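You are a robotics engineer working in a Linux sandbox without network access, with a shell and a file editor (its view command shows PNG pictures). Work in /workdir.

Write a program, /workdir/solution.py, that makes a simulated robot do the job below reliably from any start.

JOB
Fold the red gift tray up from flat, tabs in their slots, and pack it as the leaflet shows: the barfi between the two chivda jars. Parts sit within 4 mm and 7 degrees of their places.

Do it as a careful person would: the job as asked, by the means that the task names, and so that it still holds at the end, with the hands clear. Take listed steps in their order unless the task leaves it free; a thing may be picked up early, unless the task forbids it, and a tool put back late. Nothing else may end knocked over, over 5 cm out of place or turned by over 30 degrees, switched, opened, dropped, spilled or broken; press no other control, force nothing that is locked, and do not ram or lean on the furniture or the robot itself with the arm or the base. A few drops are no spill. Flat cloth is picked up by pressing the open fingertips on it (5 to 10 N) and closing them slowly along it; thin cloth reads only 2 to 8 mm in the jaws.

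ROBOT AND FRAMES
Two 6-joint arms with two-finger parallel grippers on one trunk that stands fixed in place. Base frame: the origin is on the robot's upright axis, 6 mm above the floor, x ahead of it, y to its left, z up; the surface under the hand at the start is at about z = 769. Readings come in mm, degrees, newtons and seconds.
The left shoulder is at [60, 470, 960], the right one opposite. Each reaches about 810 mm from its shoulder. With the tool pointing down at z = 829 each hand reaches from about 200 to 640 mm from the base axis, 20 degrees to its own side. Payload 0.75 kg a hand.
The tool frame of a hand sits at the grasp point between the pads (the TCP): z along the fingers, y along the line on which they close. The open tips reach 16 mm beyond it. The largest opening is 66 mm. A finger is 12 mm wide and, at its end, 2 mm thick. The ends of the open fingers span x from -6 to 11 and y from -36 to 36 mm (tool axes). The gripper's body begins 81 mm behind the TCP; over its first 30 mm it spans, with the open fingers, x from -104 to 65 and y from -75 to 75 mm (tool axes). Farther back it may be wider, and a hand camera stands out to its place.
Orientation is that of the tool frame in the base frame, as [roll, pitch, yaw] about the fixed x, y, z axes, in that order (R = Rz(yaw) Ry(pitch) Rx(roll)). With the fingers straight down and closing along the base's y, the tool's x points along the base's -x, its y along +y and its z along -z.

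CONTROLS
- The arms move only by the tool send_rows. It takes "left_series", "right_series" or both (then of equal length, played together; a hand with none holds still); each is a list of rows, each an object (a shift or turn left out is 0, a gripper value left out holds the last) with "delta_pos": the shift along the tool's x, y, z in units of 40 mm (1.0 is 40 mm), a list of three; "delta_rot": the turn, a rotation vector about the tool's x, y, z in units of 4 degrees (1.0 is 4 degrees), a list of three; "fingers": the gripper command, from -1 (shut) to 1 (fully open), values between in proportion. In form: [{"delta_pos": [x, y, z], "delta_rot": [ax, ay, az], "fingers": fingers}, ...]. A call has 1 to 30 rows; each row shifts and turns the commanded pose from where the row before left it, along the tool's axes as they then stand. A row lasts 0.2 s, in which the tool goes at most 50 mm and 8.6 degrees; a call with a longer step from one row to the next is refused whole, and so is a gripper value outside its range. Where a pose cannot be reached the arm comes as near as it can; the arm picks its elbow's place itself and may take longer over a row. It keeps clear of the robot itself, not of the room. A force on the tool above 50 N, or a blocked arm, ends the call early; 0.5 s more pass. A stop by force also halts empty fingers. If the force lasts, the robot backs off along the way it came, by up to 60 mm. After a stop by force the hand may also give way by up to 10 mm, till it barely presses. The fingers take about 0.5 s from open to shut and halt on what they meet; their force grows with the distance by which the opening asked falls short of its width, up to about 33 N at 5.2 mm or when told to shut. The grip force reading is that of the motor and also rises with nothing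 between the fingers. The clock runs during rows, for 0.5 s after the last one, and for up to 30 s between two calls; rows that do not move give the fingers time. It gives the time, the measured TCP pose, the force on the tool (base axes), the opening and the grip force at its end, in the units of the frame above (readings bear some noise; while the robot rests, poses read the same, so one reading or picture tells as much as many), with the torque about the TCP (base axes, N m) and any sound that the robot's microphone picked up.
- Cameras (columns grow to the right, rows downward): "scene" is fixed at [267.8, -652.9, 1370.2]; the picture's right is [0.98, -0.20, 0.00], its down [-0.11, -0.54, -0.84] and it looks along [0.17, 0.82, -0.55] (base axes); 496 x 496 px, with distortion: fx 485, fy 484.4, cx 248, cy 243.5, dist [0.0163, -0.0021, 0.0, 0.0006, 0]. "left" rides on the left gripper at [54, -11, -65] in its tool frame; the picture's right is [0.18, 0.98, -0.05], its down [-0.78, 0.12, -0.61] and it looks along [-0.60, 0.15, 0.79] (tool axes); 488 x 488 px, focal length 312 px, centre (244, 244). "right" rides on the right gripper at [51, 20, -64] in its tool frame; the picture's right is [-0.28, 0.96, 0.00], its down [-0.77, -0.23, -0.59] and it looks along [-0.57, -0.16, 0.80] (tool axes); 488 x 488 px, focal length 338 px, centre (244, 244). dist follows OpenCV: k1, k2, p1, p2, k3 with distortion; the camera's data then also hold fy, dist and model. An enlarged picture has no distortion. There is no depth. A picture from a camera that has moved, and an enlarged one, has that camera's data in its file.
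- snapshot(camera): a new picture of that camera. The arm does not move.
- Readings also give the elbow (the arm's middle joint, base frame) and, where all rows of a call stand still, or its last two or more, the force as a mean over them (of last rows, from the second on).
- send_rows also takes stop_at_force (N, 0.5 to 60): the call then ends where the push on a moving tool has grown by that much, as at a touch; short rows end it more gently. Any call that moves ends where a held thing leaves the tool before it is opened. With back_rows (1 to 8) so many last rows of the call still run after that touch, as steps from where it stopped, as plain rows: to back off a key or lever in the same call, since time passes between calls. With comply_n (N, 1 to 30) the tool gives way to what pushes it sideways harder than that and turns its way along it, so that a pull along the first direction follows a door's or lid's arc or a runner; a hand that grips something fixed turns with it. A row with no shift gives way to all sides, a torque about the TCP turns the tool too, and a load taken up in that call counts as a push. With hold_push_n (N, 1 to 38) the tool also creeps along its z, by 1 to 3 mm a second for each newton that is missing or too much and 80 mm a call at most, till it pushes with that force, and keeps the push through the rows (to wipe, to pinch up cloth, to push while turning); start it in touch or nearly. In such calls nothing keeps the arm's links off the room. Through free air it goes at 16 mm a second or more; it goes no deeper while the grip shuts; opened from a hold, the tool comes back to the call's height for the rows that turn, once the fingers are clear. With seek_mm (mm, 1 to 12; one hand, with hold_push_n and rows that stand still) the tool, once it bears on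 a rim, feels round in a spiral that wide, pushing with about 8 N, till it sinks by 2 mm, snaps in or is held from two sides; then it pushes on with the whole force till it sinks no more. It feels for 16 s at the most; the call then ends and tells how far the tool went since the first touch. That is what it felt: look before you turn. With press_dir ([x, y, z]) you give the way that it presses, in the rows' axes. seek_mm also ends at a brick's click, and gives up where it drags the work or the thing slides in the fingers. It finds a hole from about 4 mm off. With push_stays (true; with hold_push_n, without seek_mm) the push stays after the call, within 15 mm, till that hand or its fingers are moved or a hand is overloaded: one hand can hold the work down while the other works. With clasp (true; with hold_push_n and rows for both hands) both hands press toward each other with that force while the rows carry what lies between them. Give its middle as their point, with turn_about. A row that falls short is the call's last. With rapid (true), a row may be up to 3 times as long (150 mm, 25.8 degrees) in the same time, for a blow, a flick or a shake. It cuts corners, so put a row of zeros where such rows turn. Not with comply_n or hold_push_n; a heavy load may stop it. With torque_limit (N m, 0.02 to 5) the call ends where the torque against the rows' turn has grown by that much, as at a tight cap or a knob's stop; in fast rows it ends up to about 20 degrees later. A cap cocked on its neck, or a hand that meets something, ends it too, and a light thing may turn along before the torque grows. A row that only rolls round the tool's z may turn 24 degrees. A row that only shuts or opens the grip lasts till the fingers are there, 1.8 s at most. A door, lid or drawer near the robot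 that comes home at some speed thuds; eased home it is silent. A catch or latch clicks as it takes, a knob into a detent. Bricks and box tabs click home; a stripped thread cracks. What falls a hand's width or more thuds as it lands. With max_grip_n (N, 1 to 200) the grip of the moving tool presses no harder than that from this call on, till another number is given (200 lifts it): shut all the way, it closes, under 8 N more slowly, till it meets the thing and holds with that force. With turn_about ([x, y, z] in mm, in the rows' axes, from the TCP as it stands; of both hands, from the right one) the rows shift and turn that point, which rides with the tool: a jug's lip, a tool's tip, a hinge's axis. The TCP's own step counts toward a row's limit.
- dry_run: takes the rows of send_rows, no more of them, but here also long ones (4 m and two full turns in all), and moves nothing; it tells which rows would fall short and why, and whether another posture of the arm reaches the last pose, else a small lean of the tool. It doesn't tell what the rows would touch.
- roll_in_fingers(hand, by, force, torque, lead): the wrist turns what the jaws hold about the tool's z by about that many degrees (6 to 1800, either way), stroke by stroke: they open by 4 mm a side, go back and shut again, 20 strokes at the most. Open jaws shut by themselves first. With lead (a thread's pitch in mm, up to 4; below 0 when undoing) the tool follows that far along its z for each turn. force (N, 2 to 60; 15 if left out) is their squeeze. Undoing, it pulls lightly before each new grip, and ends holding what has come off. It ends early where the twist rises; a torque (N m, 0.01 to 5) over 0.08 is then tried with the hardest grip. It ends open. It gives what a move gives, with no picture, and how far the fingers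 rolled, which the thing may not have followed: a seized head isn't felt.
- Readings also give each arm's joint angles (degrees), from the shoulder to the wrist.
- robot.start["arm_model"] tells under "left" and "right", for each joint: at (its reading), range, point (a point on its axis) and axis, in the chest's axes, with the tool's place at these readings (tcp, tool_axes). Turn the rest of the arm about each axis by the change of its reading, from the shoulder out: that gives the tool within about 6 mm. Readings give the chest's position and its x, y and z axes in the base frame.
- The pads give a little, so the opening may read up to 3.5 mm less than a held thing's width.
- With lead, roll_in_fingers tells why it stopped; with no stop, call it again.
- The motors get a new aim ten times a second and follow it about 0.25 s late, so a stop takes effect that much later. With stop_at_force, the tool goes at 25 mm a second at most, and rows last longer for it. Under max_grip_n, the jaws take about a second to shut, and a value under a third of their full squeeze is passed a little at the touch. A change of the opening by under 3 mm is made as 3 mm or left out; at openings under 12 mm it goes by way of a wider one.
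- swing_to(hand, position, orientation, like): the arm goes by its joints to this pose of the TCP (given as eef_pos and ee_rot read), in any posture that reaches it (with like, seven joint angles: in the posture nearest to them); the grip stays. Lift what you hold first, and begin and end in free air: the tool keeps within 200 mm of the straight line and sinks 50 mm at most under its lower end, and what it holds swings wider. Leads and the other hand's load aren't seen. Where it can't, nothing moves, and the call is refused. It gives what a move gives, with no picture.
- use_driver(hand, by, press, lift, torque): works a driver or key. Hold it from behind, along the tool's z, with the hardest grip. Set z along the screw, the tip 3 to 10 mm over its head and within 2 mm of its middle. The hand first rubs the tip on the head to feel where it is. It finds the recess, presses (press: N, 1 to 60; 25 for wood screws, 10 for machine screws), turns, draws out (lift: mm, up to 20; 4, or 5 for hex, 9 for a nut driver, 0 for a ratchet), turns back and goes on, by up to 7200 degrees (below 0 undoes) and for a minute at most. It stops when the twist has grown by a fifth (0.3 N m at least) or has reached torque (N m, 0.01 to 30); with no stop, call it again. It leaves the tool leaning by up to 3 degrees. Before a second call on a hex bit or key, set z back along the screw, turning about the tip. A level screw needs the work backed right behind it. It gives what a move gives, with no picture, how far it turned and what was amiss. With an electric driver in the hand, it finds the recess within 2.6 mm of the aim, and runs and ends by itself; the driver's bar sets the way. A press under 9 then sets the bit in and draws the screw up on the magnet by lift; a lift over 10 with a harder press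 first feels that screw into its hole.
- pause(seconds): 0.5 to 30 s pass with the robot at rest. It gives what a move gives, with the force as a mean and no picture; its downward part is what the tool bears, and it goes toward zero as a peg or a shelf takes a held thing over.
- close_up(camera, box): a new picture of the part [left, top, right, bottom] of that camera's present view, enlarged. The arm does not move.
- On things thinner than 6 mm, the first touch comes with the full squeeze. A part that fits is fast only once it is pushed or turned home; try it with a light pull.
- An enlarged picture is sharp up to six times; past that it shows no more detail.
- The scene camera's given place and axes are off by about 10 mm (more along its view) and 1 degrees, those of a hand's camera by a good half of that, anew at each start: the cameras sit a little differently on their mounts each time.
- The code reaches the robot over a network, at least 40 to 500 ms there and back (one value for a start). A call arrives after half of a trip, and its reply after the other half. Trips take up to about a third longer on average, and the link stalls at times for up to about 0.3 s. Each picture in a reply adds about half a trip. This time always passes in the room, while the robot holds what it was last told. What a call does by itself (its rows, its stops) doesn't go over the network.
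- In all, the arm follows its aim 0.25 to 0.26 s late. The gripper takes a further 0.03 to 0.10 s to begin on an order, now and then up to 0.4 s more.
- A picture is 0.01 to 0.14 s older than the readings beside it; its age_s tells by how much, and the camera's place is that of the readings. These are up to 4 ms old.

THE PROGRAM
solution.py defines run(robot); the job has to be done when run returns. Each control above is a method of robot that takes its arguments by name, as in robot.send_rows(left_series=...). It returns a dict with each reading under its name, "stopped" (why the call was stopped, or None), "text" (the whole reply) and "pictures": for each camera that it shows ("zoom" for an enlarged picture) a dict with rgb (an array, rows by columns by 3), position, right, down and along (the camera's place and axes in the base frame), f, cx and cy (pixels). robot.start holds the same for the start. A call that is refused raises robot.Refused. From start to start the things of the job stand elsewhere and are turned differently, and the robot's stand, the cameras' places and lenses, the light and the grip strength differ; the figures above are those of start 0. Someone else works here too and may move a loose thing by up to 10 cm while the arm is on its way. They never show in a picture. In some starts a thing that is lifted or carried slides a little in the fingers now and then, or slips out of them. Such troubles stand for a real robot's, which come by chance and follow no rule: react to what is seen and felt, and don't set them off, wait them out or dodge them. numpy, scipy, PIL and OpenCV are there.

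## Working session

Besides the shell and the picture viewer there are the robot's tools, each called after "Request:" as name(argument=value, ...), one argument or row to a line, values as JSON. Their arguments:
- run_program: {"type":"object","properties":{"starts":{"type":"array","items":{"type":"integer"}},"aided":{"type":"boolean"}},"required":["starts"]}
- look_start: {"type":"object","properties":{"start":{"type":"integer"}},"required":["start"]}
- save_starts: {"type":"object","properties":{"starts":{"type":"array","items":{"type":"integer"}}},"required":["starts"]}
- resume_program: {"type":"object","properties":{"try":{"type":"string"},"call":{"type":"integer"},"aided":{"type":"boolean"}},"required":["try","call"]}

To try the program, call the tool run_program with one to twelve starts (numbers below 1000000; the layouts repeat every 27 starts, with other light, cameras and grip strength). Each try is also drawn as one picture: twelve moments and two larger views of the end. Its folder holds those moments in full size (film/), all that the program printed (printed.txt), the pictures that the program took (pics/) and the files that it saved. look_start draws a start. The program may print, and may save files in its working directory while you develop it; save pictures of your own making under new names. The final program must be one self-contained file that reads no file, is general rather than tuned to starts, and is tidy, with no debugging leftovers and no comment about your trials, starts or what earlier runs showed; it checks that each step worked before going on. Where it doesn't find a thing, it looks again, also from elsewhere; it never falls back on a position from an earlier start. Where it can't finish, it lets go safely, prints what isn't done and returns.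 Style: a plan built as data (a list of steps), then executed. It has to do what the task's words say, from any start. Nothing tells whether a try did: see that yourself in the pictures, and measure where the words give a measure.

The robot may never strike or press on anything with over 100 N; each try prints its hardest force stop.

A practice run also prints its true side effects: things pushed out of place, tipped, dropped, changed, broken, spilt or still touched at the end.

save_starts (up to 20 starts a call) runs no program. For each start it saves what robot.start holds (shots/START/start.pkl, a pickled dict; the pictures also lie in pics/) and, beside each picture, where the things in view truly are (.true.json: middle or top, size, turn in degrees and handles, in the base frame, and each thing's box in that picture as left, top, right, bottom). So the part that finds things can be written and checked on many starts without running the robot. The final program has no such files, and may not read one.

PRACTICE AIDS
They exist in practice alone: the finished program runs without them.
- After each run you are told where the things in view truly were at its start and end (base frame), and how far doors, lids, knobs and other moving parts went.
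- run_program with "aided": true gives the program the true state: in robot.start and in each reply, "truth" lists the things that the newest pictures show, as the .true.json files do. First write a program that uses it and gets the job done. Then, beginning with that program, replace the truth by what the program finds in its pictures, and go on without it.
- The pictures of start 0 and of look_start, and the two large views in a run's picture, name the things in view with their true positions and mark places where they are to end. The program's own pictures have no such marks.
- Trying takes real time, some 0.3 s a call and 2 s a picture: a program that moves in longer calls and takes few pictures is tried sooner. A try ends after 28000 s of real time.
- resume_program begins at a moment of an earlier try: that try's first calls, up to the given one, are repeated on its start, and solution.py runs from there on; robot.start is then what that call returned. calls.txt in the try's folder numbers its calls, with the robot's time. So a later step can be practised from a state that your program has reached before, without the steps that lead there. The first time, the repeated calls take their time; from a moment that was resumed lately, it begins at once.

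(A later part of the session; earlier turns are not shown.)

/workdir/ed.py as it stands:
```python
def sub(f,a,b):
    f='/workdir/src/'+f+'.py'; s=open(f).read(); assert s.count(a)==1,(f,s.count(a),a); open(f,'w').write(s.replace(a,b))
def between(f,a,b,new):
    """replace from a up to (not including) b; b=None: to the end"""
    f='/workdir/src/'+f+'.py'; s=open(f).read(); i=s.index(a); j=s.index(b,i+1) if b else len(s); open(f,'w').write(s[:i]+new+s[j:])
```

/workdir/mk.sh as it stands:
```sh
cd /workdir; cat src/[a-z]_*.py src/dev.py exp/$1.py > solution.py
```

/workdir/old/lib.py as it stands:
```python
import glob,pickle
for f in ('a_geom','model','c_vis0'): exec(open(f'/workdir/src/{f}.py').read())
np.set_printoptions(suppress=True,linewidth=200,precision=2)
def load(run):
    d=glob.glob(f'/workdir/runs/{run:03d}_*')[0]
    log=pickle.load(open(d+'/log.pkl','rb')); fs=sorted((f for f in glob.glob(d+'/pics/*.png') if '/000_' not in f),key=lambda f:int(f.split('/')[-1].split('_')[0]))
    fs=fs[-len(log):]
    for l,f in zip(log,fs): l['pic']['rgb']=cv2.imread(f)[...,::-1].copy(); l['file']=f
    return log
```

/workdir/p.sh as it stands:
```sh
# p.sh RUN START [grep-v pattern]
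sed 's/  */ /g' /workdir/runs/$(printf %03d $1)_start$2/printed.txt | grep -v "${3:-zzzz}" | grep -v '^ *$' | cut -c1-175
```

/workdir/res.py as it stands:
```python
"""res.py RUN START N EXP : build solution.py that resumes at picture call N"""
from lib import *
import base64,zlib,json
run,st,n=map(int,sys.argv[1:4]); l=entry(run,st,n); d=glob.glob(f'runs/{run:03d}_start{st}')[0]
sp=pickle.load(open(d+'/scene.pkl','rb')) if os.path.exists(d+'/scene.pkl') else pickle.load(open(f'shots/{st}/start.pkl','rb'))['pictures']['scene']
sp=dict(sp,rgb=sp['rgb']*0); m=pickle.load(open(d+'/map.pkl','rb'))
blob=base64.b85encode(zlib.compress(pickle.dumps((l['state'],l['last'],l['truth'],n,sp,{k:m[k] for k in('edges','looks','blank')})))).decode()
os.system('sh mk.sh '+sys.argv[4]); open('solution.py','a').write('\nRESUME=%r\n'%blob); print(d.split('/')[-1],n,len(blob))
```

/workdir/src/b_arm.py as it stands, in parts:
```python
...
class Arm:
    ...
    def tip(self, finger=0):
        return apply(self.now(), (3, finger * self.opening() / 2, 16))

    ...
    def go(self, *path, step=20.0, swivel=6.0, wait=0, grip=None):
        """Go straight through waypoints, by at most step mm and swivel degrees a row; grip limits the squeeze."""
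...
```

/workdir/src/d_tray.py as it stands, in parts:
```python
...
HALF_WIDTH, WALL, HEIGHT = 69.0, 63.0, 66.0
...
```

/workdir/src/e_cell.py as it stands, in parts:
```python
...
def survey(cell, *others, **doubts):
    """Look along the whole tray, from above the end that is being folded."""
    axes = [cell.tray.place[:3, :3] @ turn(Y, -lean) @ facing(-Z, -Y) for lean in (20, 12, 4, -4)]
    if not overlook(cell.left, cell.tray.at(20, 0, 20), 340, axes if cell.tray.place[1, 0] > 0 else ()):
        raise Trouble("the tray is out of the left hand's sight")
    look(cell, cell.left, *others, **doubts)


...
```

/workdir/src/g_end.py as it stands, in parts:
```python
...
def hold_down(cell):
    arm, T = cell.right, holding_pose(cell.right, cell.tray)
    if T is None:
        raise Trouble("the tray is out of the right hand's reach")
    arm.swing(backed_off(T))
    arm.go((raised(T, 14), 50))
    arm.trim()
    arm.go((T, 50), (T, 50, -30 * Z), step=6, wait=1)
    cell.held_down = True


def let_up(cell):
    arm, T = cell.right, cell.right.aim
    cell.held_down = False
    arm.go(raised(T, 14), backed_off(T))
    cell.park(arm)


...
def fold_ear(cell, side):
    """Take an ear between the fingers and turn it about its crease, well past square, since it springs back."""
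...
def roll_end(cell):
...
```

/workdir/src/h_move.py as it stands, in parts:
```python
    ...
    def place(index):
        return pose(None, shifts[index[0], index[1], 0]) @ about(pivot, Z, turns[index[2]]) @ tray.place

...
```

```bash
cd /workdir && sh p.sh 55 2 'fold_ear\|grip\|rise'
```

```text
#185 t334 look l at 394 256 71 | 82 79 -8 -5 -8 -6 0 0 15 0 0 1 | ex 0.99 || err 0.8 -1.2 0.0 -0.2 | 81 80 -8 -5 -8 -5 0 0 12 0 0 0
 #187 r hold_down tips -121.9 -28.4 21.6 / -122.0 21.5 20.9 err 0.1 -3.3 1.1 F -14 2 1 w 50.0 0.1
 #188 r hold_down tips -122.9 -24.8 8.5 / -122.8 25.2 8.3 err -0.9 0.3 2.3 F 18 -4 26 w 50.0 0.0
#198 t361 look l at 394 256 71 | 81 80 75 -5 -8 -5 0 0 14 0 0 1 | ex 0.98 || err 1.1 -1.7 0.0 -0.3 | 80 80 74 -5 -8 -5 0 0 12 0 0 0
#208 t381 look l at 394 257 71 | 81 79 76 76 -8 -5 -1 0 14 0 0 1 | ex 0.97 || err 1.2 -1.4 0.0 -0.2 | 80 79 74 74 -8 -5 0 0 12 0 0 0
 #210 l roll_end tips 254.2 1.1 12.8 / 254.2 1.1 12.8 err -0.8 1.0 -1.2 F 1 -2 3 w 0.0 25.3
 #211 l roll_end tips 233.6 0.7 2.5 / 233.6 0.7 2.5 err 2.6 0.7 -0.4 F 9 -9 -5 w 0.0 25.7
 #212 l roll_end tips 133.3 -0.5 111.7 / 164.7 -0.4 78.1 err 3.8 -0.4 2.1 F 6 -10 -2 w 46.0 0.1
 #213 peek 76 75 80 79 -8 -5 59 10 33 1 0 0 -1.2 1.4 2.0
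 #214 l roll_end tips 66.1 -1.7 56.8 / 114.9 -1.8 24.8 err 4.1 -1.6 1.3 F 3 -8 0 w 58.4 0.0
 #215 peek 76 75 92 92 -8 -5 91 13 96 0 0 0 -1.2 1.4 0.0
 #216 l roll_end tips 80.2 -2.8 38.4 / 109.7 -2.7 40.8 err -10.2 -2.3 17.6 F -4 12 35 w 29.6 32.1
 #217 l roll_end tips 75.1 -2.0 20.5 / 108.9 -2.2 17.5 err -0.1 -1.9 2.5 F -1 -2 19 w 34.0 4.5
 #218 l roll_end tips 100.2 0.9 18.2 / 108.8 1.0 19.1 err -0.9 0.8 -3.4 F 1 -2 -2 w 8.6 30.5
 #219 peek 83 83 90 90 -8 -5 90 57 122 1 0 0 -1.6 2.4 1.0
 #220 l roll_end tips 93.7 -0.8 36.0 / 102.4 -43.7 78.3 err -0.7 -0.2 0.7 F -9 -4 -3 w 60.9 0.1
 #221 peek 83 83 90 90 -8 -5 90 58 120 0 0 0 -1.6 2.4 0.0
 #222 l roll_end tips 94.1 0.5 35.5 / 101.8 -47.7 66.8 err -0.4 0.8 0.2 F -8 11 8 w 58.0 0.8
 #223 peek 83 83 90 90 -8 -5 90 60 119 0 0 0 -1.2 1.4 0.0
 #224 l roll_end tips 94.3 1.5 34.3 / 101.6 -47.7 66.1 err 0.4 1.2 -0.7 F -10 2 19 w 59.0 3.5
 #225 peek 84 84 90 90 -8 -5 90 64 115 0 0 0 -1.2 1.4 0.0
 HEARD click, click
 #226 l roll_end tips 93.9 2.2 32.5 / 101.1 -47.7 64.4 err 0.2 1.5 -2.3 F -10 -3 22 w 59.6 5.7
 #227 peek 84 84 90 90 -8 -5 90 81 100 0 0 0 -1.2 1.4 0.0
 #228 l roll_end tips 93.5 3.4 31.0 / 100.9 -47.5 63.3 err 0.0 2.1 -3.6 F -7 -4 25 w 60.7 9.8
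 #229 peek 87 87 90 90 -8 -5 90 91 90 0 0 0 -1.2 1.4 0.0
 #230 l roll_end tips 93.5 -1.2 32.7 / 101.5 -42.5 72.3 err -1.2 0.1 -3.9 F -1 -2 2 w 57.8 0.0
 #231 l roll_end tips 84.8 -2.9 40.3 / 92.4 -43.9 80.3 err -0.2 -1.4 -0.2 F 0 -1 -5 w 57.8 0.1
#235 t430 look l at 393 257 71 | 87 89 90 90 -7 -5 91 90 90 1 0 1 | ex 0.98 || err 2.2 -2.4 0.0 -0.7 | 88 88 90 90 -8 -5 90 91 89 0 0 0
 #236 r let_up tips -151.6 -19.2 109.0 / -150.9 30.8 109.2 err 0.1 5.0 1.9 F 15 -3 -1 w 50.0 0.1
#239 t436 look l at 390 254 71 | 88 88 90 90 -8 -5 91 90 90 0 0 1 | ex 0.99 || err 1.5 -0.6 0.0 -0.8 | 88 88 90 90 -8 -5 90 91 89 0 0 0
SLIDE
#241 t441 glance l at 391 254 -109 | 88 88 -5 -8 90 90 0 0 1 91 90 90 | ex 0.96 || err -1.3 1.5 0.0 -1.0 | 88 88 -5 -8 90 90 0 0 0 90 91 89
 #242 l slide tips 21.2 -45.9 75.0 / 21.8 -111.6 75.3 err 1.1 -0.8 -0.9 F -1 1 3 w 65.7 0.1
 #243 l slide tips 18.8 -68.4 38.9 / 18.8 -70.5 38.9 err -1.5 0.5 0.9 F -1 -7 1 w 2.1 21.4
 #245 l slide tips 9.9 98.7 38.8 / 8.9 100.5 38.8 err 0.2 -1.0 -2.2 F 3 14 -1 w 2.1 20.1
 #246 l slide tips 20.7 -48.4 36.5 / 20.7 -88.3 36.4 err 0.3 0.6 -1.6 F 2 1 3 w 39.9 0.1
#250 t462 glance l at 418 180 101 | 88 89 -5 -8 90 90 1 0 0 91 90 90 | ex 0.99 || err -0.5 -1.1 0.0 -0.5 | 88 90 -5 -8 90 90 0 0 0 90 91 89
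#252 t465 glance l at 416 181 101 | 88 89 -5 -8 90 90 1 0 0 91 90 90 | ex 0.92 || err 1.0 0.6 0.0 -0.6 | 88 90 -5 -8 90 90 0 0 0 90 91 89
#261 t480 look l at 421 179 103 | 88 89 -5 -8 90 90 0 0 14 91 90 90 | ex 0.98 || err -0.6 -0.9 0.0 -0.2 | 88 90 -5 -8 90 90 0 -1 12 90 91 89
#263 t483 glance l at 420 181 103 | 88 89 -5 -8 90 90 0 0 14 91 90 90 | ex 0.90 || err 1.3 0.6 0.0 -0.3 | 88 90 -5 -8 90 90 0 -1 12 90 91 89
#272 t500 look l at 424 178 104 | 88 90 -5 -8 89 90 0 0 22 91 90 90 | ex 0.98 || err -1.2 -1.4 0.0 -0.3 | 88 90 -5 -8 90 90 0 0 20 90 91 89
 #274 r hold_down tips -102.5 -25.9 84.8 / -102.5 24.1 84.7 err -0.5 -0.8 0.5 F -9 15 0 w 50.0 0.2
 #275 r hold_down tips -106.1 -25.8 71.4 / -106.2 24.2 70.7 err -3.9 -0.6 1.1 F 4 -8 33 w 50.0 0.1
#285 t529 look l at 425 179 104 | 89 85 82 -11 89 90 13 0 22 87 90 90 | ex 0.88 || err 0.8 -2.5 -6.0 0.5 | 90 90 74 -8 90 90 0 0 20 90 91 89
#295 t550 look l at 425 178 105 | 89 90 81 83 89 90 12 -1 16 87 90 90 | ex 0.91 || err 0.2 -2.3 -5.0 -0.3 | 90 89 74 73 90 90 0 0 20 90 91 89
 #297 l roll_end tips 254.5 2.9 14.0 / 254.5 2.9 14.0 err -0.4 2.8 -0.0 F 1 -1 3 w 0.0 23.1
 #298 l roll_end tips 232.1 2.7 0.9 / 232.1 2.7 0.9 err 1.1 2.6 -2.1 F 1 2 -3 w 0.0 22.3
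 #299 l roll_end tips 131.7 -4.8 110.1 / 163.2 -4.8 76.3 err 2.4 -4.6 0.4 F 4 3 -4 w 46.2 0.5
 #300 peek 88 88 74 73 90 90 11 11 80 90 91 89 -1.4 1.5 9.0
 #301 l roll_end tips 57.0 -2.8 58.6 / 105.5 -3.1 25.4 err -5.0 -2.9 2.4 F 1 5 6 w 58.8 0.1
 #302 peek 88 88 75 89 90 90 -3 5 140 90 91 89 -0.5 1.3 1.0
 #303 l roll_end tips 100.5 -1.3 24.6 / 102.8 -1.3 24.8 err -3.6 -1.3 2.6 F 5 5 14 w 2.3 33.1
 #304 peek 84 91 89 92 90 90 0 1 74 90 86 93 -1.2 2.5 0.0
FAIL Trouble('the end wall did not double over') [('trial', 1284), ('end', 1293), ('roll_end', 1086)]
```

```bash
cd /workdir && python3 - <<'E'
from ed import *
sub('g_end','''    arm.go((T, 50), (T, 50, -30 * Z), step=6, wait=1)
    cell.held_down = True
''','''    arm.go((T, 50), (T, 50, -6 * Z), step=6)
    along, touched = cell.tray.place[:3, 0], arm.tip()
    # On top of a closed end it also pushes along the tray, until that begins to slide; else the tray would tip up.
    for push in range(6, 24, 4) if touched[2] > cell.table + HEIGHT / 2 else [0]:
        arm.go((T, 50, push * along - 30 * Z), wait=1)
        if (arm.tip() - touched) @ along > 1:
            break
    cell.held_down = True
''')
E
cat > exp/e7.py <<'E'
def trial(c):
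    survey(c); hold_down(c)
    for side in (1,-1): fold_ear(c,side)
    roll_end(c); let_up(c); survey(c)
E
python3 res.py 55 2 261 e7
```

```text
055_start2 261 57945
```

Request:
resume_program(
  try="055_start2",
  call=261,
  aided=true,
)

```text
start 2: the program ran to its end; ended at 586 s after 56 calls; force stops 0; side effects: none; picture: runs/056_start2/film.png
truly, at the start (base frame, mm): gift tray middle [487.0, 83.0, 810.0], turned -110.0 degrees; barfi pack middle [656.0, -256.0, 835.0], turned 7.0 degrees; chivda jar middle [461.0, -238.0, 844.0], turned -94.0 degrees; chivda jar middle [546.0, -239.0, 844.0], turned -97.0 degrees; gift tray right front ear middle [348.0, -12.0, 810.0], turned to 0.0 degrees (shut 90.0, open 0.0); gift tray front wall middle [392.0, 117.0, 810.0], turned to 0.0 degrees (shut 90.0, open 0.0); gift tray right outer wall middle [440.0, -49.0, 810.0], turned to 0.0 degrees (shut 90.0, open 0.0); gift tray right wall top middle [428.0, -82.0, 810.0], turned to 0.0 degrees (shut 90.0, open 0.0); gift tray right inner wall middle [417.0, -114.0, 810.0], turned to 0.0 degrees (shut 90.0, open 0.0); snack board middle [562.0, -249.0, 813.0], turned -99.0 degrees; gift tray left front ear middle [439.0, 244.0, 810.0], turned to 0.0 degrees (shut 90.0, open 0.0); gift tray right back ear middle [535.0, -79.0, 810.0], turned to 0.0 degrees (shut 90.0, open 0.0); gift tray back wall middle [582.0, 49.0, 810.0], turned to 0.0 degrees (shut 90.0, open 0.0); gift tray left outer wall middle [534.0, 215.0, 810.0], turned to 0.0 degrees (shut 90.0, open 0.0); gift tray left wall top middle [546.0, 248.0, 810.0], turned to 0.0 degrees (shut 90.0, open 0.0); gift tray left back ear middle [626.0, 178.0, 810.0], turned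 to 0.0 degrees (shut 90.0, open 0.0)
truly, at the end (base frame, mm): gift tray middle [415.0, 168.0, 810.0], turned 105.0 degrees; barfi pack middle [656.0, -256.0, 835.0], turned 7.0 degrees; chivda jar middle [461.0, -238.0, 844.0], turned -94.0 degrees; chivda jar middle [546.0, -239.0, 844.0], turned -97.0 degrees; gift tray right wall top middle [388.0, 270.0, 872.0], turned to 93.8 degrees (shut 90.0, open 0.0); gift tray right inner wall middle [389.0, 266.0, 841.0], turned to 85.5 degrees (shut 90.0, open 0.0); gift tray right outer wall middle [387.0, 273.0, 841.0], turned to 89.6 degrees (shut 90.0, open 0.0); gift tray right back ear middle [351.0, 260.0, 840.0], turned to 89.6 degrees (shut 90.0, open 0.0); gift tray right front ear middle [425.0, 279.0, 840.0], turned to 89.6 degrees (shut 90.0, open 0.0); gift tray back wall middle [348.0, 150.0, 841.0], turned to 90.3 degrees (shut 90.0, open 0.0); gift tray front wall middle [482.0, 186.0, 841.0], turned to 89.3 degrees (shut 90.0, open 0.0); gift tray left wall top middle [442.0, 66.0, 872.0], turned to 95.0 degrees (shut 90.0, open 0.0); gift tray left inner wall middle [441.0, 69.0, 841.0], turned to 85.4 degrees (shut 90.0, open 0.0); gift tray left back ear middle [405.0, 57.0, 840.0], turned to 89.6 degrees (shut 90.0, open 0.0); gift tray left outer wall middle [443.0, 63.0, 841.0], turned to 89.6 degrees (shut 90.0, open 0.0); gift tray left front ear middle [479.0, 76.0, 840.0], turned to 89.6 degrees (shut 90.0, open 0.0)
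truly, parts that move: gift tray right front ear turns from 90 (shut) to 0 (open) degrees: 0 at the start, -7.8 to 132.6 on the way, 89.6 at the end; gift tray front wall turns from 90 (shut) to 0 (open) degrees: 0 at the start, 0 to 89.9 on the way, 89.3 at the end; gift tray right outer wall turns from 90 (shut) to 0 (open) degrees: 0 at the start, -0.1 to 90.4 on the way, 89.6 at the end; gift tray right wall top turns from 90 (shut) to 0 (open) degrees: 0 at the start, -1.1 to 99.1 on the way, 93.8 at the end; gift tray right inner wall turns from 90 (shut) to 0 (open) degrees: 0 at the start, -0.1 to 105.8 on the way, 85.5 at the end; gift tray left front ear turns from 90 (shut) to 0 (open) degrees: 0 at the start, -7.8 to 133 on the way, 89.6 at the end; gift tray right back ear turns from 90 (shut) to 0 (open) degrees: 0 at the start, -4.9 to 133.5 on the way, 89.6 at the end; gift tray back wall turns from 90 (shut) to 0 (open) degrees: 0 at the start, 0 to 90.3 on the way, 90.3 at the end
```

```bash
cd /workdir && sh p.sh 56 2 'fold_ear\|grip\|rise'
```

```text
#263 t482 look l at 421 179 103 | 88 89 -5 -8 90 90 0 0 14 90 90 90 | ex 0.98 || err -0.1 -0.9 0.0 -0.2 | 88 90 -5 -8 90 90 0 -1 12 90 91 89
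 #265 r hold_down tips -104.0 -25.6 83.1 / -103.9 24.4 83.1 err -1.9 -0.5 -1.1 F -7 14 2 w 50.0 0.1
 #266 r hold_down tips -101.5 -26.0 72.1 / -101.4 24.0 72.0 err 0.5 -1.0 1.8 F -4 8 10 w 50.0 0.0
 #267 r hold_down tips -94.8 -17.9 66.5 / -95.7 32.1 66.4 err 7.0 7.0 -3.6 F 1 -7 30 w 50.0 0.0
#277 t510 look l at 418 175 104 | 90 90 78 -8 90 90 1 0 13 90 90 90 | ex 0.98 || err -0.3 -0.4 0.0 -0.3 | 89 90 74 -8 90 90 1 -1 12 90 95 86
#287 t531 look l at 418 176 104 | 90 90 78 78 90 90 1 0 13 90 90 90 | ex 0.98 || err 0.1 -1.7 0.0 -0.1 | 89 90 74 73 90 90 1 -1 12 90 95 86
 #289 l roll_end tips 253.9 2.4 13.3 / 253.9 2.4 13.3 err -1.1 2.3 -0.7 F 2 -2 4 w 0.0 25.7
 #290 l roll_end tips 233.2 1.0 1.3 / 233.2 1.0 1.3 err 2.1 0.9 -1.7 F 2 -3 -4 w 0.0 25.5
 #291 l roll_end tips 131.8 -3.5 111.2 / 163.0 -3.5 77.6 err 2.3 -3.4 1.6 F 3 0 -5 w 45.8 0.1
 #292 peek 87 87 87 87 90 90 62 9 30 90 95 86 -1.3 1.0 0.0
 #293 l roll_end tips 65.2 -3.8 54.1 / 115.2 -3.7 21.3 err 3.7 -3.6 -1.8 F 5 5 3 w 59.8 0.5
 #294 peek 88 88 90 90 90 90 90 69 41 90 95 85 -1.3 1.0 0.0
 #295 l roll_end tips 85.8 -6.2 28.5 / 107.2 -6.0 30.0 err -8.4 -5.8 7.3 F 4 4 15 w 21.4 33.1
 #296 l roll_end tips 82.6 -0.8 16.0 / 108.1 -0.9 13.7 err -0.9 -0.8 -2.1 F -7 -5 3 w 25.6 1.2
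 #297 l roll_end tips 99.4 -0.5 16.0 / 108.2 -0.5 16.9 err -1.7 -0.6 -5.6 F 1 1 0 w 8.8 33.2
 #298 peek 88 88 90 90 90 90 90 74 106 90 95 86 -1.3 1.0 0.0
 HEARD click, click
 #299 l roll_end tips 95.4 -1.0 34.1 / 104.7 -45.9 78.1 err 1.2 -1.5 -0.4 F -13 -4 -5 w 63.6 0.6
 #300 peek 89 89 90 90 90 90 90 82 98 90 95 85 1.3 3.5 0.0
 #301 l roll_end tips 96.4 4.7 32.7 / 105.0 -46.1 65.2 err 2.3 3.5 -1.9 F -5 6 2 w 60.9 0.0
 #302 peek 89 89 90 90 90 90 90 82 98 90 95 85 1.5 4.4 0.0
 #303 l roll_end tips 96.1 4.4 31.6 / 104.3 -46.4 63.4 err 2.6 3.0 -3.2 F -11 0 23 w 60.5 8.1
 #304 peek 89 89 90 90 90 90 90 95 86 90 95 85 1.5 4.4 0.0
 #305 l roll_end tips 96.1 4.4 31.6 / 104.2 -46.5 63.2 err 2.7 2.8 -3.3 F -10 0 31 w 60.5 7.8
 #306 peek 89 89 90 90 90 90 90 95 86 90 95 85 1.5 4.4 0.0
 #307 l roll_end tips 95.6 6.1 30.7 / 104.2 -46.6 62.9 err 2.6 3.5 -3.8 F -10 -3 40 w 62.4 10.5
 #308 peek 89 89 90 90 90 90 90 95 86 90 95 85 1.5 4.4 0.0
 #309 l roll_end tips 95.5 -2.2 34.6 / 103.3 -44.3 75.4 err 0.6 -1.3 -1.5 F 8 4 2 w 59.2 0.0
 #310 l roll_end tips 87.2 -3.5 39.2 / 95.1 -45.4 80.2 err 2.3 -2.4 -0.8 F 8 4 0 w 59.2 0.0
#313 t579 look l at 414 176 105 | 90 90 90 90 90 90 89 90 90 91 90 90 | ex 0.98 || err -0.6 -1.9 0.0 -0.7 | 90 89 90 90 90 90 90 94 86 90 95 85
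 #314 r let_up tips -134.4 -23.1 168.9 / -132.1 26.9 169.1 err 5.5 3.2 6.5 F 3 -5 -4 w 50.0 0.2
#317 t585 look l at 414 175 105 | 91 90 90 90 90 90 90 90 90 90 90 90 | ex 0.98 || err 0.2 -1.3 0.0 -0.5 | 90 89 90 90 90 90 90 94 86 90 95 85
```

```bash
cd /workdir && ls . src exp && wc -l src/*.py && cat src/a_geom.py src/b_arm.py
```

```text
.:
ed.py
exp
last.sh
lib.py
mk.sh
mont.py
old
p.sh
pics
res.py
runs
shots
solution.py
src
start0
summ.py
t1.py
t2.py
t3.py
t4.py
t5.py
t6.py
t7.py
t8.py
t9.py
v1.py
v2.py
v3.py
v4.py

exp:
e1.py
e2.py
e3.py
e4.py
e5.py
e6.py
e7.py

src:
a_geom.py
b_arm.py
c_see.py
d_tray.py
dev.py
e_cell.py
f_fold.py
g_end.py
h_move.py
model.py
  154 src/a_geom.py
  206 src/b_arm.py
  137 src/c_see.py
  171 src/d_tray.py
   82 src/dev.py
  159 src/e_cell.py
  121 src/f_fold.py
  157 src/g_end.py
  100 src/h_move.py
    1 src/model.py
 1288 total
import contextlib
import math

import cv2
import numpy as np
from scipy.ndimage import grey_erosion, map_coordinates
from scipy.optimize import least_squares
from scipy.spatial.transform import Rotation

X, Y, Z = np.eye(3)
SIDE = {"left": 1.0, "right": -1.0}


def unit(v):
    v = np.asarray(v, float)
    return v / np.linalg.norm(v)


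def rotvec(v):
    return cv2.Rodrigues(np.asarray(v, float))[0]


def turn(axis, degrees):
    return rotvec(unit(axis) * math.radians(degrees))


def log_rot(R):
    return Rotation.from_matrix(R).as_rotvec()


def pose(R=None, p=(0, 0, 0)):
    T = np.eye(4)
    if R is not None:
        T[:3, :3] = R
    T[:3, 3] = p
    return T


def inv(T):
    return pose(T[:3, :3].T, -T[:3, :3].T @ T[:3, 3])


def apply(T, points):
    return np.asarray(points, float) @ T[:3, :3].T + T[:3, 3]


def about(point, axis, degrees):
    R = turn(axis, degrees)
    return pose(R, np.asarray(point, float) - R @ point)


def facing(z, y):
    """Tool axes with the fingers along z, closing as nearly as can be along y."""
    z = unit(z)
    x = unit(np.cross(y, z))
    return np.column_stack([x, np.cross(z, x), z])


def gap(A, B):
    """Distance and angle between two poses."""
    return np.linalg.norm(A[:3, 3] - B[:3, 3]), math.degrees(np.linalg.norm(log_rot(A[:3, :3].T @ B[:3, :3])))


def blend(A, B, t):
    return pose(A[:3, :3] @ rotvec(t * log_rot(A[:3, :3].T @ B[:3, :3])), A[:3, 3] + t * (B[:3, 3] - A[:3, 3]))


def small(x):
    """The pose made of a shift in mm and a rotation vector in degrees."""
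    return pose(rotvec(np.radians(x[3:6])), x[:3])


def level(x, y, z, yaw):
    return pose(turn(Z, yaw), (x, y, z))


def heading(v):
    return math.degrees(math.atan2(v[1], v[0]))


def ray(degrees):
    return np.array([math.cos(math.radians(degrees)), math.sin(math.radians(degrees))])


def span(start, end, step):
    """Even steps from start to end, without the start."""
    return np.linspace(start, end, int(abs(end - start) / step) + 2)[1:]


def raised(T, by):
    return pose(None, by * Z) @ T


def at_tip(R, point, finger=0, width=0.0):
    """The tool pose that puts the tip of one finger (-1 or 1; 0 is midway) at a point."""
    return pose(R, np.asarray(point, float) - R @ (3, finger * width / 2, 16))


class Chain:
    """Kinematics of one arm, from the model that the robot gives."""

    def __init__(self, start, hand):
        m = start["arm_model"][hand]
        used = [i for i, a in enumerate(m["axis"]) if np.any(a)]
        chest = np.array(start["chest position"])
        self.used = used
        self.at = np.array(m["at"])[used]
        self.range = np.array(m["range"])[used]
        self.points = np.array(m["point"])[used] + chest
        self.axes = np.array(m["axis"])[used]
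        self.home = pose(Rotation.from_matrix(np.array(m["tool_axes"]).T).as_matrix(), m["tcp"] + chest)
        self.shoulder = self.points[1]
        self.sign = np.sign(self.axes[0][2])
        upper = self.points[2] - self.shoulder
        self.upper = np.linalg.norm(upper)
        self.crook = math.acos(upper[2] / self.upper) * np.sign(np.cross(Z, upper) @ self.axes[1]) - math.radians(self.at[1])
        self.fore = np.linalg.norm(self.points[4] - self.points[2])
        self.hand = np.linalg.norm(self.home[:3, 3] - self.points[4])

    def forward(self, q):
        """The tool's pose, and the joints' points and axes, at the joint angles q."""
        T, points, axes = np.eye(4), [], []
        for p, a, d in zip(self.points, self.axes, np.asarray(q) - self.at):
            points.append(apply(T, p))
            axes.append(T[:3, :3] @ a)
            T = T @ about(p, a, d)
        return T @ self.home, np.array(points), np.array(axes)

    def stretch(self, T):
        return np.linalg.norm(T[:3, 3] - self.hand * T[:3, 2] - self.shoulder) / (self.upper + self.fore)

    def solve(self, T, near=None):
        """Joint angles for a pose, elbow up, with the wrist flipped as near as can be to other angles; None if it is too far."""
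        w = T[:3, 3] - self.hand * T[:3, 2] - self.shoulder
        d = np.linalg.norm(w)
        if not 120 < d < self.upper + self.fore - 1:
            return None
        waist = math.atan2(w[1], w[0])
        line = math.acos(w[2] / d)
        upper = line - math.acos((self.upper ** 2 + d * d - self.fore ** 2) / (2 * self.upper * d))
        fore = line + math.acos((self.fore ** 2 + d * d - self.upper ** 2) / (2 * self.fore * d))
        R = (rotvec(Z * waist) @ rotvec(Y * fore)).T @ T[:3, :3]
        s = self.sign
        flip = 1.0 if R[:2, 2] @ ray(0 if near is None else s * near[3]) > 0 or (near is None and R[2, 2] < 0.85) else -1.0
        return np.degrees([s * waist, upper - self.crook, fore - upper + self.crook, s * math.atan2(flip * R[1, 2], flip * R[0, 2]),
                           flip * math.acos(np.clip(R[2, 2], -1, 1)), s * math.atan2(flip * R[2, 1], -flip * R[2, 0])])

    def loads(self, q):
        """The torques of the arm's own weight on its joints, and those of one newton at the tool."""
        T, points, axes = self.forward(q)
        weight = np.zeros(6)
        for p, kg, n in ((points[1:3].mean(0), 0.8, 2), (points[[2, 4]].mean(0), 0.95, 3), (apply(T, [-15, 0, -120]), 0.85, 6)):
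            weight[:n] += kg * 9.81e-3 * (np.cross(p - points, -Z) * axes).sum(1)[:n]
        return weight, np.cross(axes, T[:3, 3] - points) / 1000


# ---------------------------------------------------------------- the arms

OPEN = 66.0
PLATE_EDGE, PLATE_TOP = 205.0, 835.0  # bounds of the plate on which the arms stand
# Balls that cover a gripper's body, in the tool's axes.
HAND = np.array([(0, -52, -100, 30), (0, 0, -100, 30), (0, 52, -100, 30), (0, 0, -135, 42), (0, 0, -175, 42), (0, 0, -215, 42),
                 (-78, 0, -105, 35), (-45, 0, -130, 25)], float)
GIVE = np.array([0.7, 0.18, 0.2, 2.0, 0.8, 5.0])  # degrees that each joint yields to one N m
# A joint rests off its command by: its load, a constant, its friction, and friction that grows with the load.
LAG = np.array([[0, 0, 0.3, 0], [0.14, 0, 0.25, 0.065], [0.15, 0, 0.55, 0], [1.3, 0, 0.25, 0], [0, 0, 0.3, 0], [5, 0, 0.45, 0]])
LAG_DOUBT = np.array([[0.01, 0.1, 0.3, 0.01], [0.1, 0.1, 0.2, 0.04], [0.1, 0.1, 0.3, 0.04], [0.6, 0.1, 0.3, 0.2], [0.5, 0.1, 0.3, 0.2], [2, 0.1, 0.4, 0.5]])


class Trouble(Exception):
    """A step did not go as it should."""


class Link:
    """Calls the robot, and keeps its newest readings and the count of clicks heard."""

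    def __init__(self, robot):
        self.robot, self.last, self.clicks = robot, robot.start, 0

    def call(self, control, **arguments):
        try:
            reply = getattr(self.robot, control)(**arguments)
        except self.robot.Refused as why:
            raise Trouble(f"{control} was refused: {why}") from None
        if "left_eef_pos" in reply:
            self.last = reply
        self.clicks += str(reply.get("heard")).count("click")
        return reply


class Arm:
    """Moves a hand through true poses: it makes up for the joints' offsets, sag and friction.

    A waypoint is a pose, or a tuple of pose, opening and, if wanted, the force to press with."""

    def __init__(self, link, hand):
        self.link, self.hand, self.chain = link, hand, Chain(link.last, hand)
        self.given_mount = inv(self.read()) @ camera_pose(link.last["pictures"][hand])
        self.errors = np.zeros(15)  # of the six joints, the camera's place and turn, and the place of the arm's foot
        self.lag, self.rests = LAG.copy(), []
        self.sent = self.aim = self.read()
        self.way, self.push, self.bias = np.zeros(6), np.zeros(3), np.zeros(3)
        self.width = self.opening()

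    def reading(self, name):
        return self.link.last[f"{self.hand}_{name}"]

    def read(self):
        return pose(Rotation.from_euler("xyz", self.reading("ee_rot"), degrees=True).as_matrix(), self.reading("eef_pos"))

    def joints(self):
        return np.array(self.reading("joint angles"))[self.chain.used]

    def opening(self):
        return self.reading("grip_width")

    def true(self, read, q, errors):
        return pose(None, errors[12:15]) @ self.chain.forward(q + errors[:6])[0] @ inv(self.chain.forward(q)[0]) @ read

    def now(self):
        return self.true(self.read(), self.joints(), self.errors)

    def mount(self):
        return self.given_mount @ small(self.errors[6:12])

    def tip(self, finger=0):
        return apply(self.now(), (3, finger * self.opening() / 2, 16))

    def solve(self, T, near=None):
        """The true joint angles for a true pose, or None."""
        q = self.chain.solve(pose(None, -self.errors[12:]) @ T, near)
        return q if q is not None and np.all(q > self.chain.range[:, 0]) and np.all(q < self.chain.range[:, 1]) else None

    def stretch(self, T):
        return self.chain.stretch(pose(None, -self.errors[12:]) @ T)

    def reaches(self, *path, stretch=0.98):
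        """Whether the arm can go through these poses with room in every joint, and without its wrist coming straight."""
        room, last = 6 + (0.98 - stretch) * 100, None
        for T in path:
            hand = np.vstack([apply(T, HAND[:, :3]) - HAND[:, 3:], apply(T, [(0, 0, -10), (25, 0, -60)]) - 45])[:, ::2]
            free = np.all(np.any(hand > (PLATE_EDGE + 3 * room - 18, PLATE_TOP + 10), axis=1))
            q = self.solve(T, last) if free and 1.2 - stretch < self.stretch(T) < stretch else None
            if q is None or np.any(q < self.chain.range[:, 0] + room) or np.any(q > self.chain.range[:, 1] - room):
                return False
            if last is not None:
                bends = np.linalg.norm(np.linspace(last[4] * ray(last[3]), q[4] * ray(q[3]), 6), axis=1)
                if bends.min() < room + 3 or abs(q[5] - last[5]) > 150 or q[4] * last[4] < 0:
                    return False
            last = q
        return True

    def swing_to_first(self, poses):
        """Swing to the first of these poses to which there is a way, and tell whether there was one."""
        for T in poses:
            if self.reaches(T, stretch=0.96):
                with contextlib.suppress(Trouble):
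                    self.swing(T)
                    return True
        return False

    def balls(self, T, width):
        """Centres and radii of balls that cover the hand and the arm with the tool at T."""
        fingers = [(1, s * (width / 2 + 0.22 * d), 16 - d, 7 + 0.2 * d) for s in (-1, 1) for d in (4, 12, 21, 31, 43, 57, 73)]
        hand = np.vstack([fingers, HAND, (*self.mount()[:3, 3], 15)])
        centres, radii, q = apply(T, hand[:, :3]), hand[:, 3], self.solve(T)
        if q is None:
            return centres, radii
        p = self.chain.forward(q)[1] + self.errors[12:]
        return np.vstack([centres, np.linspace(p[1], p[2], 7), np.linspace(p[2], p[4], 7)]), np.r_[radii, np.full(14, 50)]

    def lowest(self, T):
        centres, radii = self.balls(T, OPEN)
        return (centres[:, 2] - radii)[centres[:, 0] > PLATE_EDGE].min(initial=T[2, 3])

    def leaning(self, point, lean, roll=0.0, aside=0.0):
        """Tool axes with the fingers down, tipped away from the shoulder by lean and to its left by aside."""
        return turn(Z, heading(point - self.chain.shoulder)) @ turn(X, aside) @ turn(Y, -lean) @ facing(-Z, Y) @ turn(Z, roll)

    def _terms(self, weight):
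        return np.column_stack([weight, np.ones(6), -self.way, -self.way * np.abs(weight)])

    def _command(self, q, push):
        weight, lever = self.chain.loads(q)
        return q - self.errors[:6] - (self.lag * self._terms(weight)).sum(1) + GIVE * (lever @ push)

    def _solve(self, T, near=None):
        q = self.solve(pose(None, self.bias) @ T, near)
        if q is None:
            raise Trouble(f"the {self.hand} hand does not reach there")
        return q

    def _learn(self, command, moved):
        """Refit the lag of the joints with where they have now come to rest in free air."""
        self.rests.append((self._terms(self.chain.loads(command)[0]) * moved[:, None], self.joints() - command))
        for j in range(6):
            A, b = np.array([r[0][j] for r in self.rests]), np.array([r[1][j] for r in self.rests])
            self.lag[j] = LAG[j] + np.linalg.solve(A.T @ A + np.diag((0.1 / LAG_DOUBT[j]) ** 2), A.T @ np.clip(b - A @ LAG[j], -2, 2))

    def swing(self, T):
        """Go to a pose by the joints, through free air."""
        self.bias, self.push = np.zeros(3), np.zeros(3)
        q = self._solve(T)
        change = q - self.joints() - self.errors[:6]
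        self.way = np.sign(change)
        command = self._command(q, self.push)
        S = self.chain.forward(command)[0]
        reply = self.link.call("swing_to", hand=self.hand, position=S[:3, 3].tolist(), like=np.insert(command, 2, 0).tolist(),
                               orientation=Rotation.from_matrix(S[:3, :3]).as_euler("xyz", degrees=True).tolist())
        self.sent, self.aim = S, T
        self._check(reply)
        self._learn(command, np.abs(change) > 2)

    def go(self, *path, step=20.0, swivel=6.0, wait=0, grip=None):
        """Go straight through waypoints, by at most step mm and swivel degrees a row; grip limits the squeeze."""
        rows, sent, aim, width, push = [], self.sent, self.aim, self.width, self.push
        last = self.solve(pose(None, self.bias) @ aim, self.joints())
        for point in path:
            T, w, F = (*point, np.zeros(3))[:3] if isinstance(point, tuple) else (point, width, np.zeros(3))
            shares = span(0, 1, 1 / max(1e-3, *np.divide(gap(aim, T), (step, swivel))))
            harder = (F - push) * shares[0] * (np.linalg.norm(F) > np.linalg.norm(push) + 5)
            for t in shares:
                q = self._solve(blend(aim, T, t), self.joints() if last is None else last)
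                if last is not None:
                    self.way = np.clip(self.way + (q - last + GIVE * (self.chain.loads(q)[1] @ harder)) / 0.15, -1, 1)
                last, first, S = q, sent, self.chain.forward(self._command(q, push + t * (F - push)))[0]
                for part in span(0, 1, 1 / max(1e-3, *np.divide(gap(first, S), (48, 8.3)))):
                    D = inv(sent) @ blend(first, S, part)
                    sent = blend(first, S, part)
                    rows.append({"delta_pos": (D[:3, 3] / 40).tolist(), "delta_rot": (np.degrees(log_rot(D[:3, :3])) / 4).tolist(),
                                 "fingers": float(np.clip(2 * (width + t * (w - width)) / OPEN - 1, -1, 1))})
                sent = S
            aim, width, push = T, w, np.asarray(F, float)
        self.sent, self.aim, self.width, self.push = sent, aim, width, push
        rows += [{}] * wait
        for i in range(0, len(rows), 30):
            self._check(self.link.call("send_rows", **{self.hand + "_series": rows[i:i + 30]}, **({"max_grip_n": grip} if grip else {})))

    def _check(self, reply):
        """After a stop or a shortfall the robot holds the pose that it has got to."""
        why = reply.get("stopped") or next((key for key in reply if "out of reach" in key), None)
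        if why:
            self.sent, self.aim, self.width = self.read(), self.now(), self.opening()
            self.bias, self.push = np.zeros(3), np.zeros(3)
            raise Trouble(f"the {self.hand} hand was stopped: {why}")

    def trim(self):
        """Allow from here on for the error that the hand now has, in free air."""
        self.bias = self.bias + np.clip(self.aim[:3, 3] - self.now()[:3, 3], -6, 6) * (0.8, 0.8, 0.4)

    def grip(self, width, force=None, wait=2):
        self.go((self.aim, width, self.push), wait=wait, grip=force)

    def drawn_in(self, T):
        """The pose T, or the nearest one toward the shoulder if it is too far."""
        inward = unit((self.chain.shoulder - T[:3, 3]) * (1, 1, 0))
        return next((S for d in range(0, 300, 5) for S in [pose(None, d * inward) @ T] if self.stretch(S) < 0.98), T)

    def rise(self, by):
        self.go(*[self.drawn_in(raised(self.aim, part * by)) for part in (0.3, 0.6, 1)])
```

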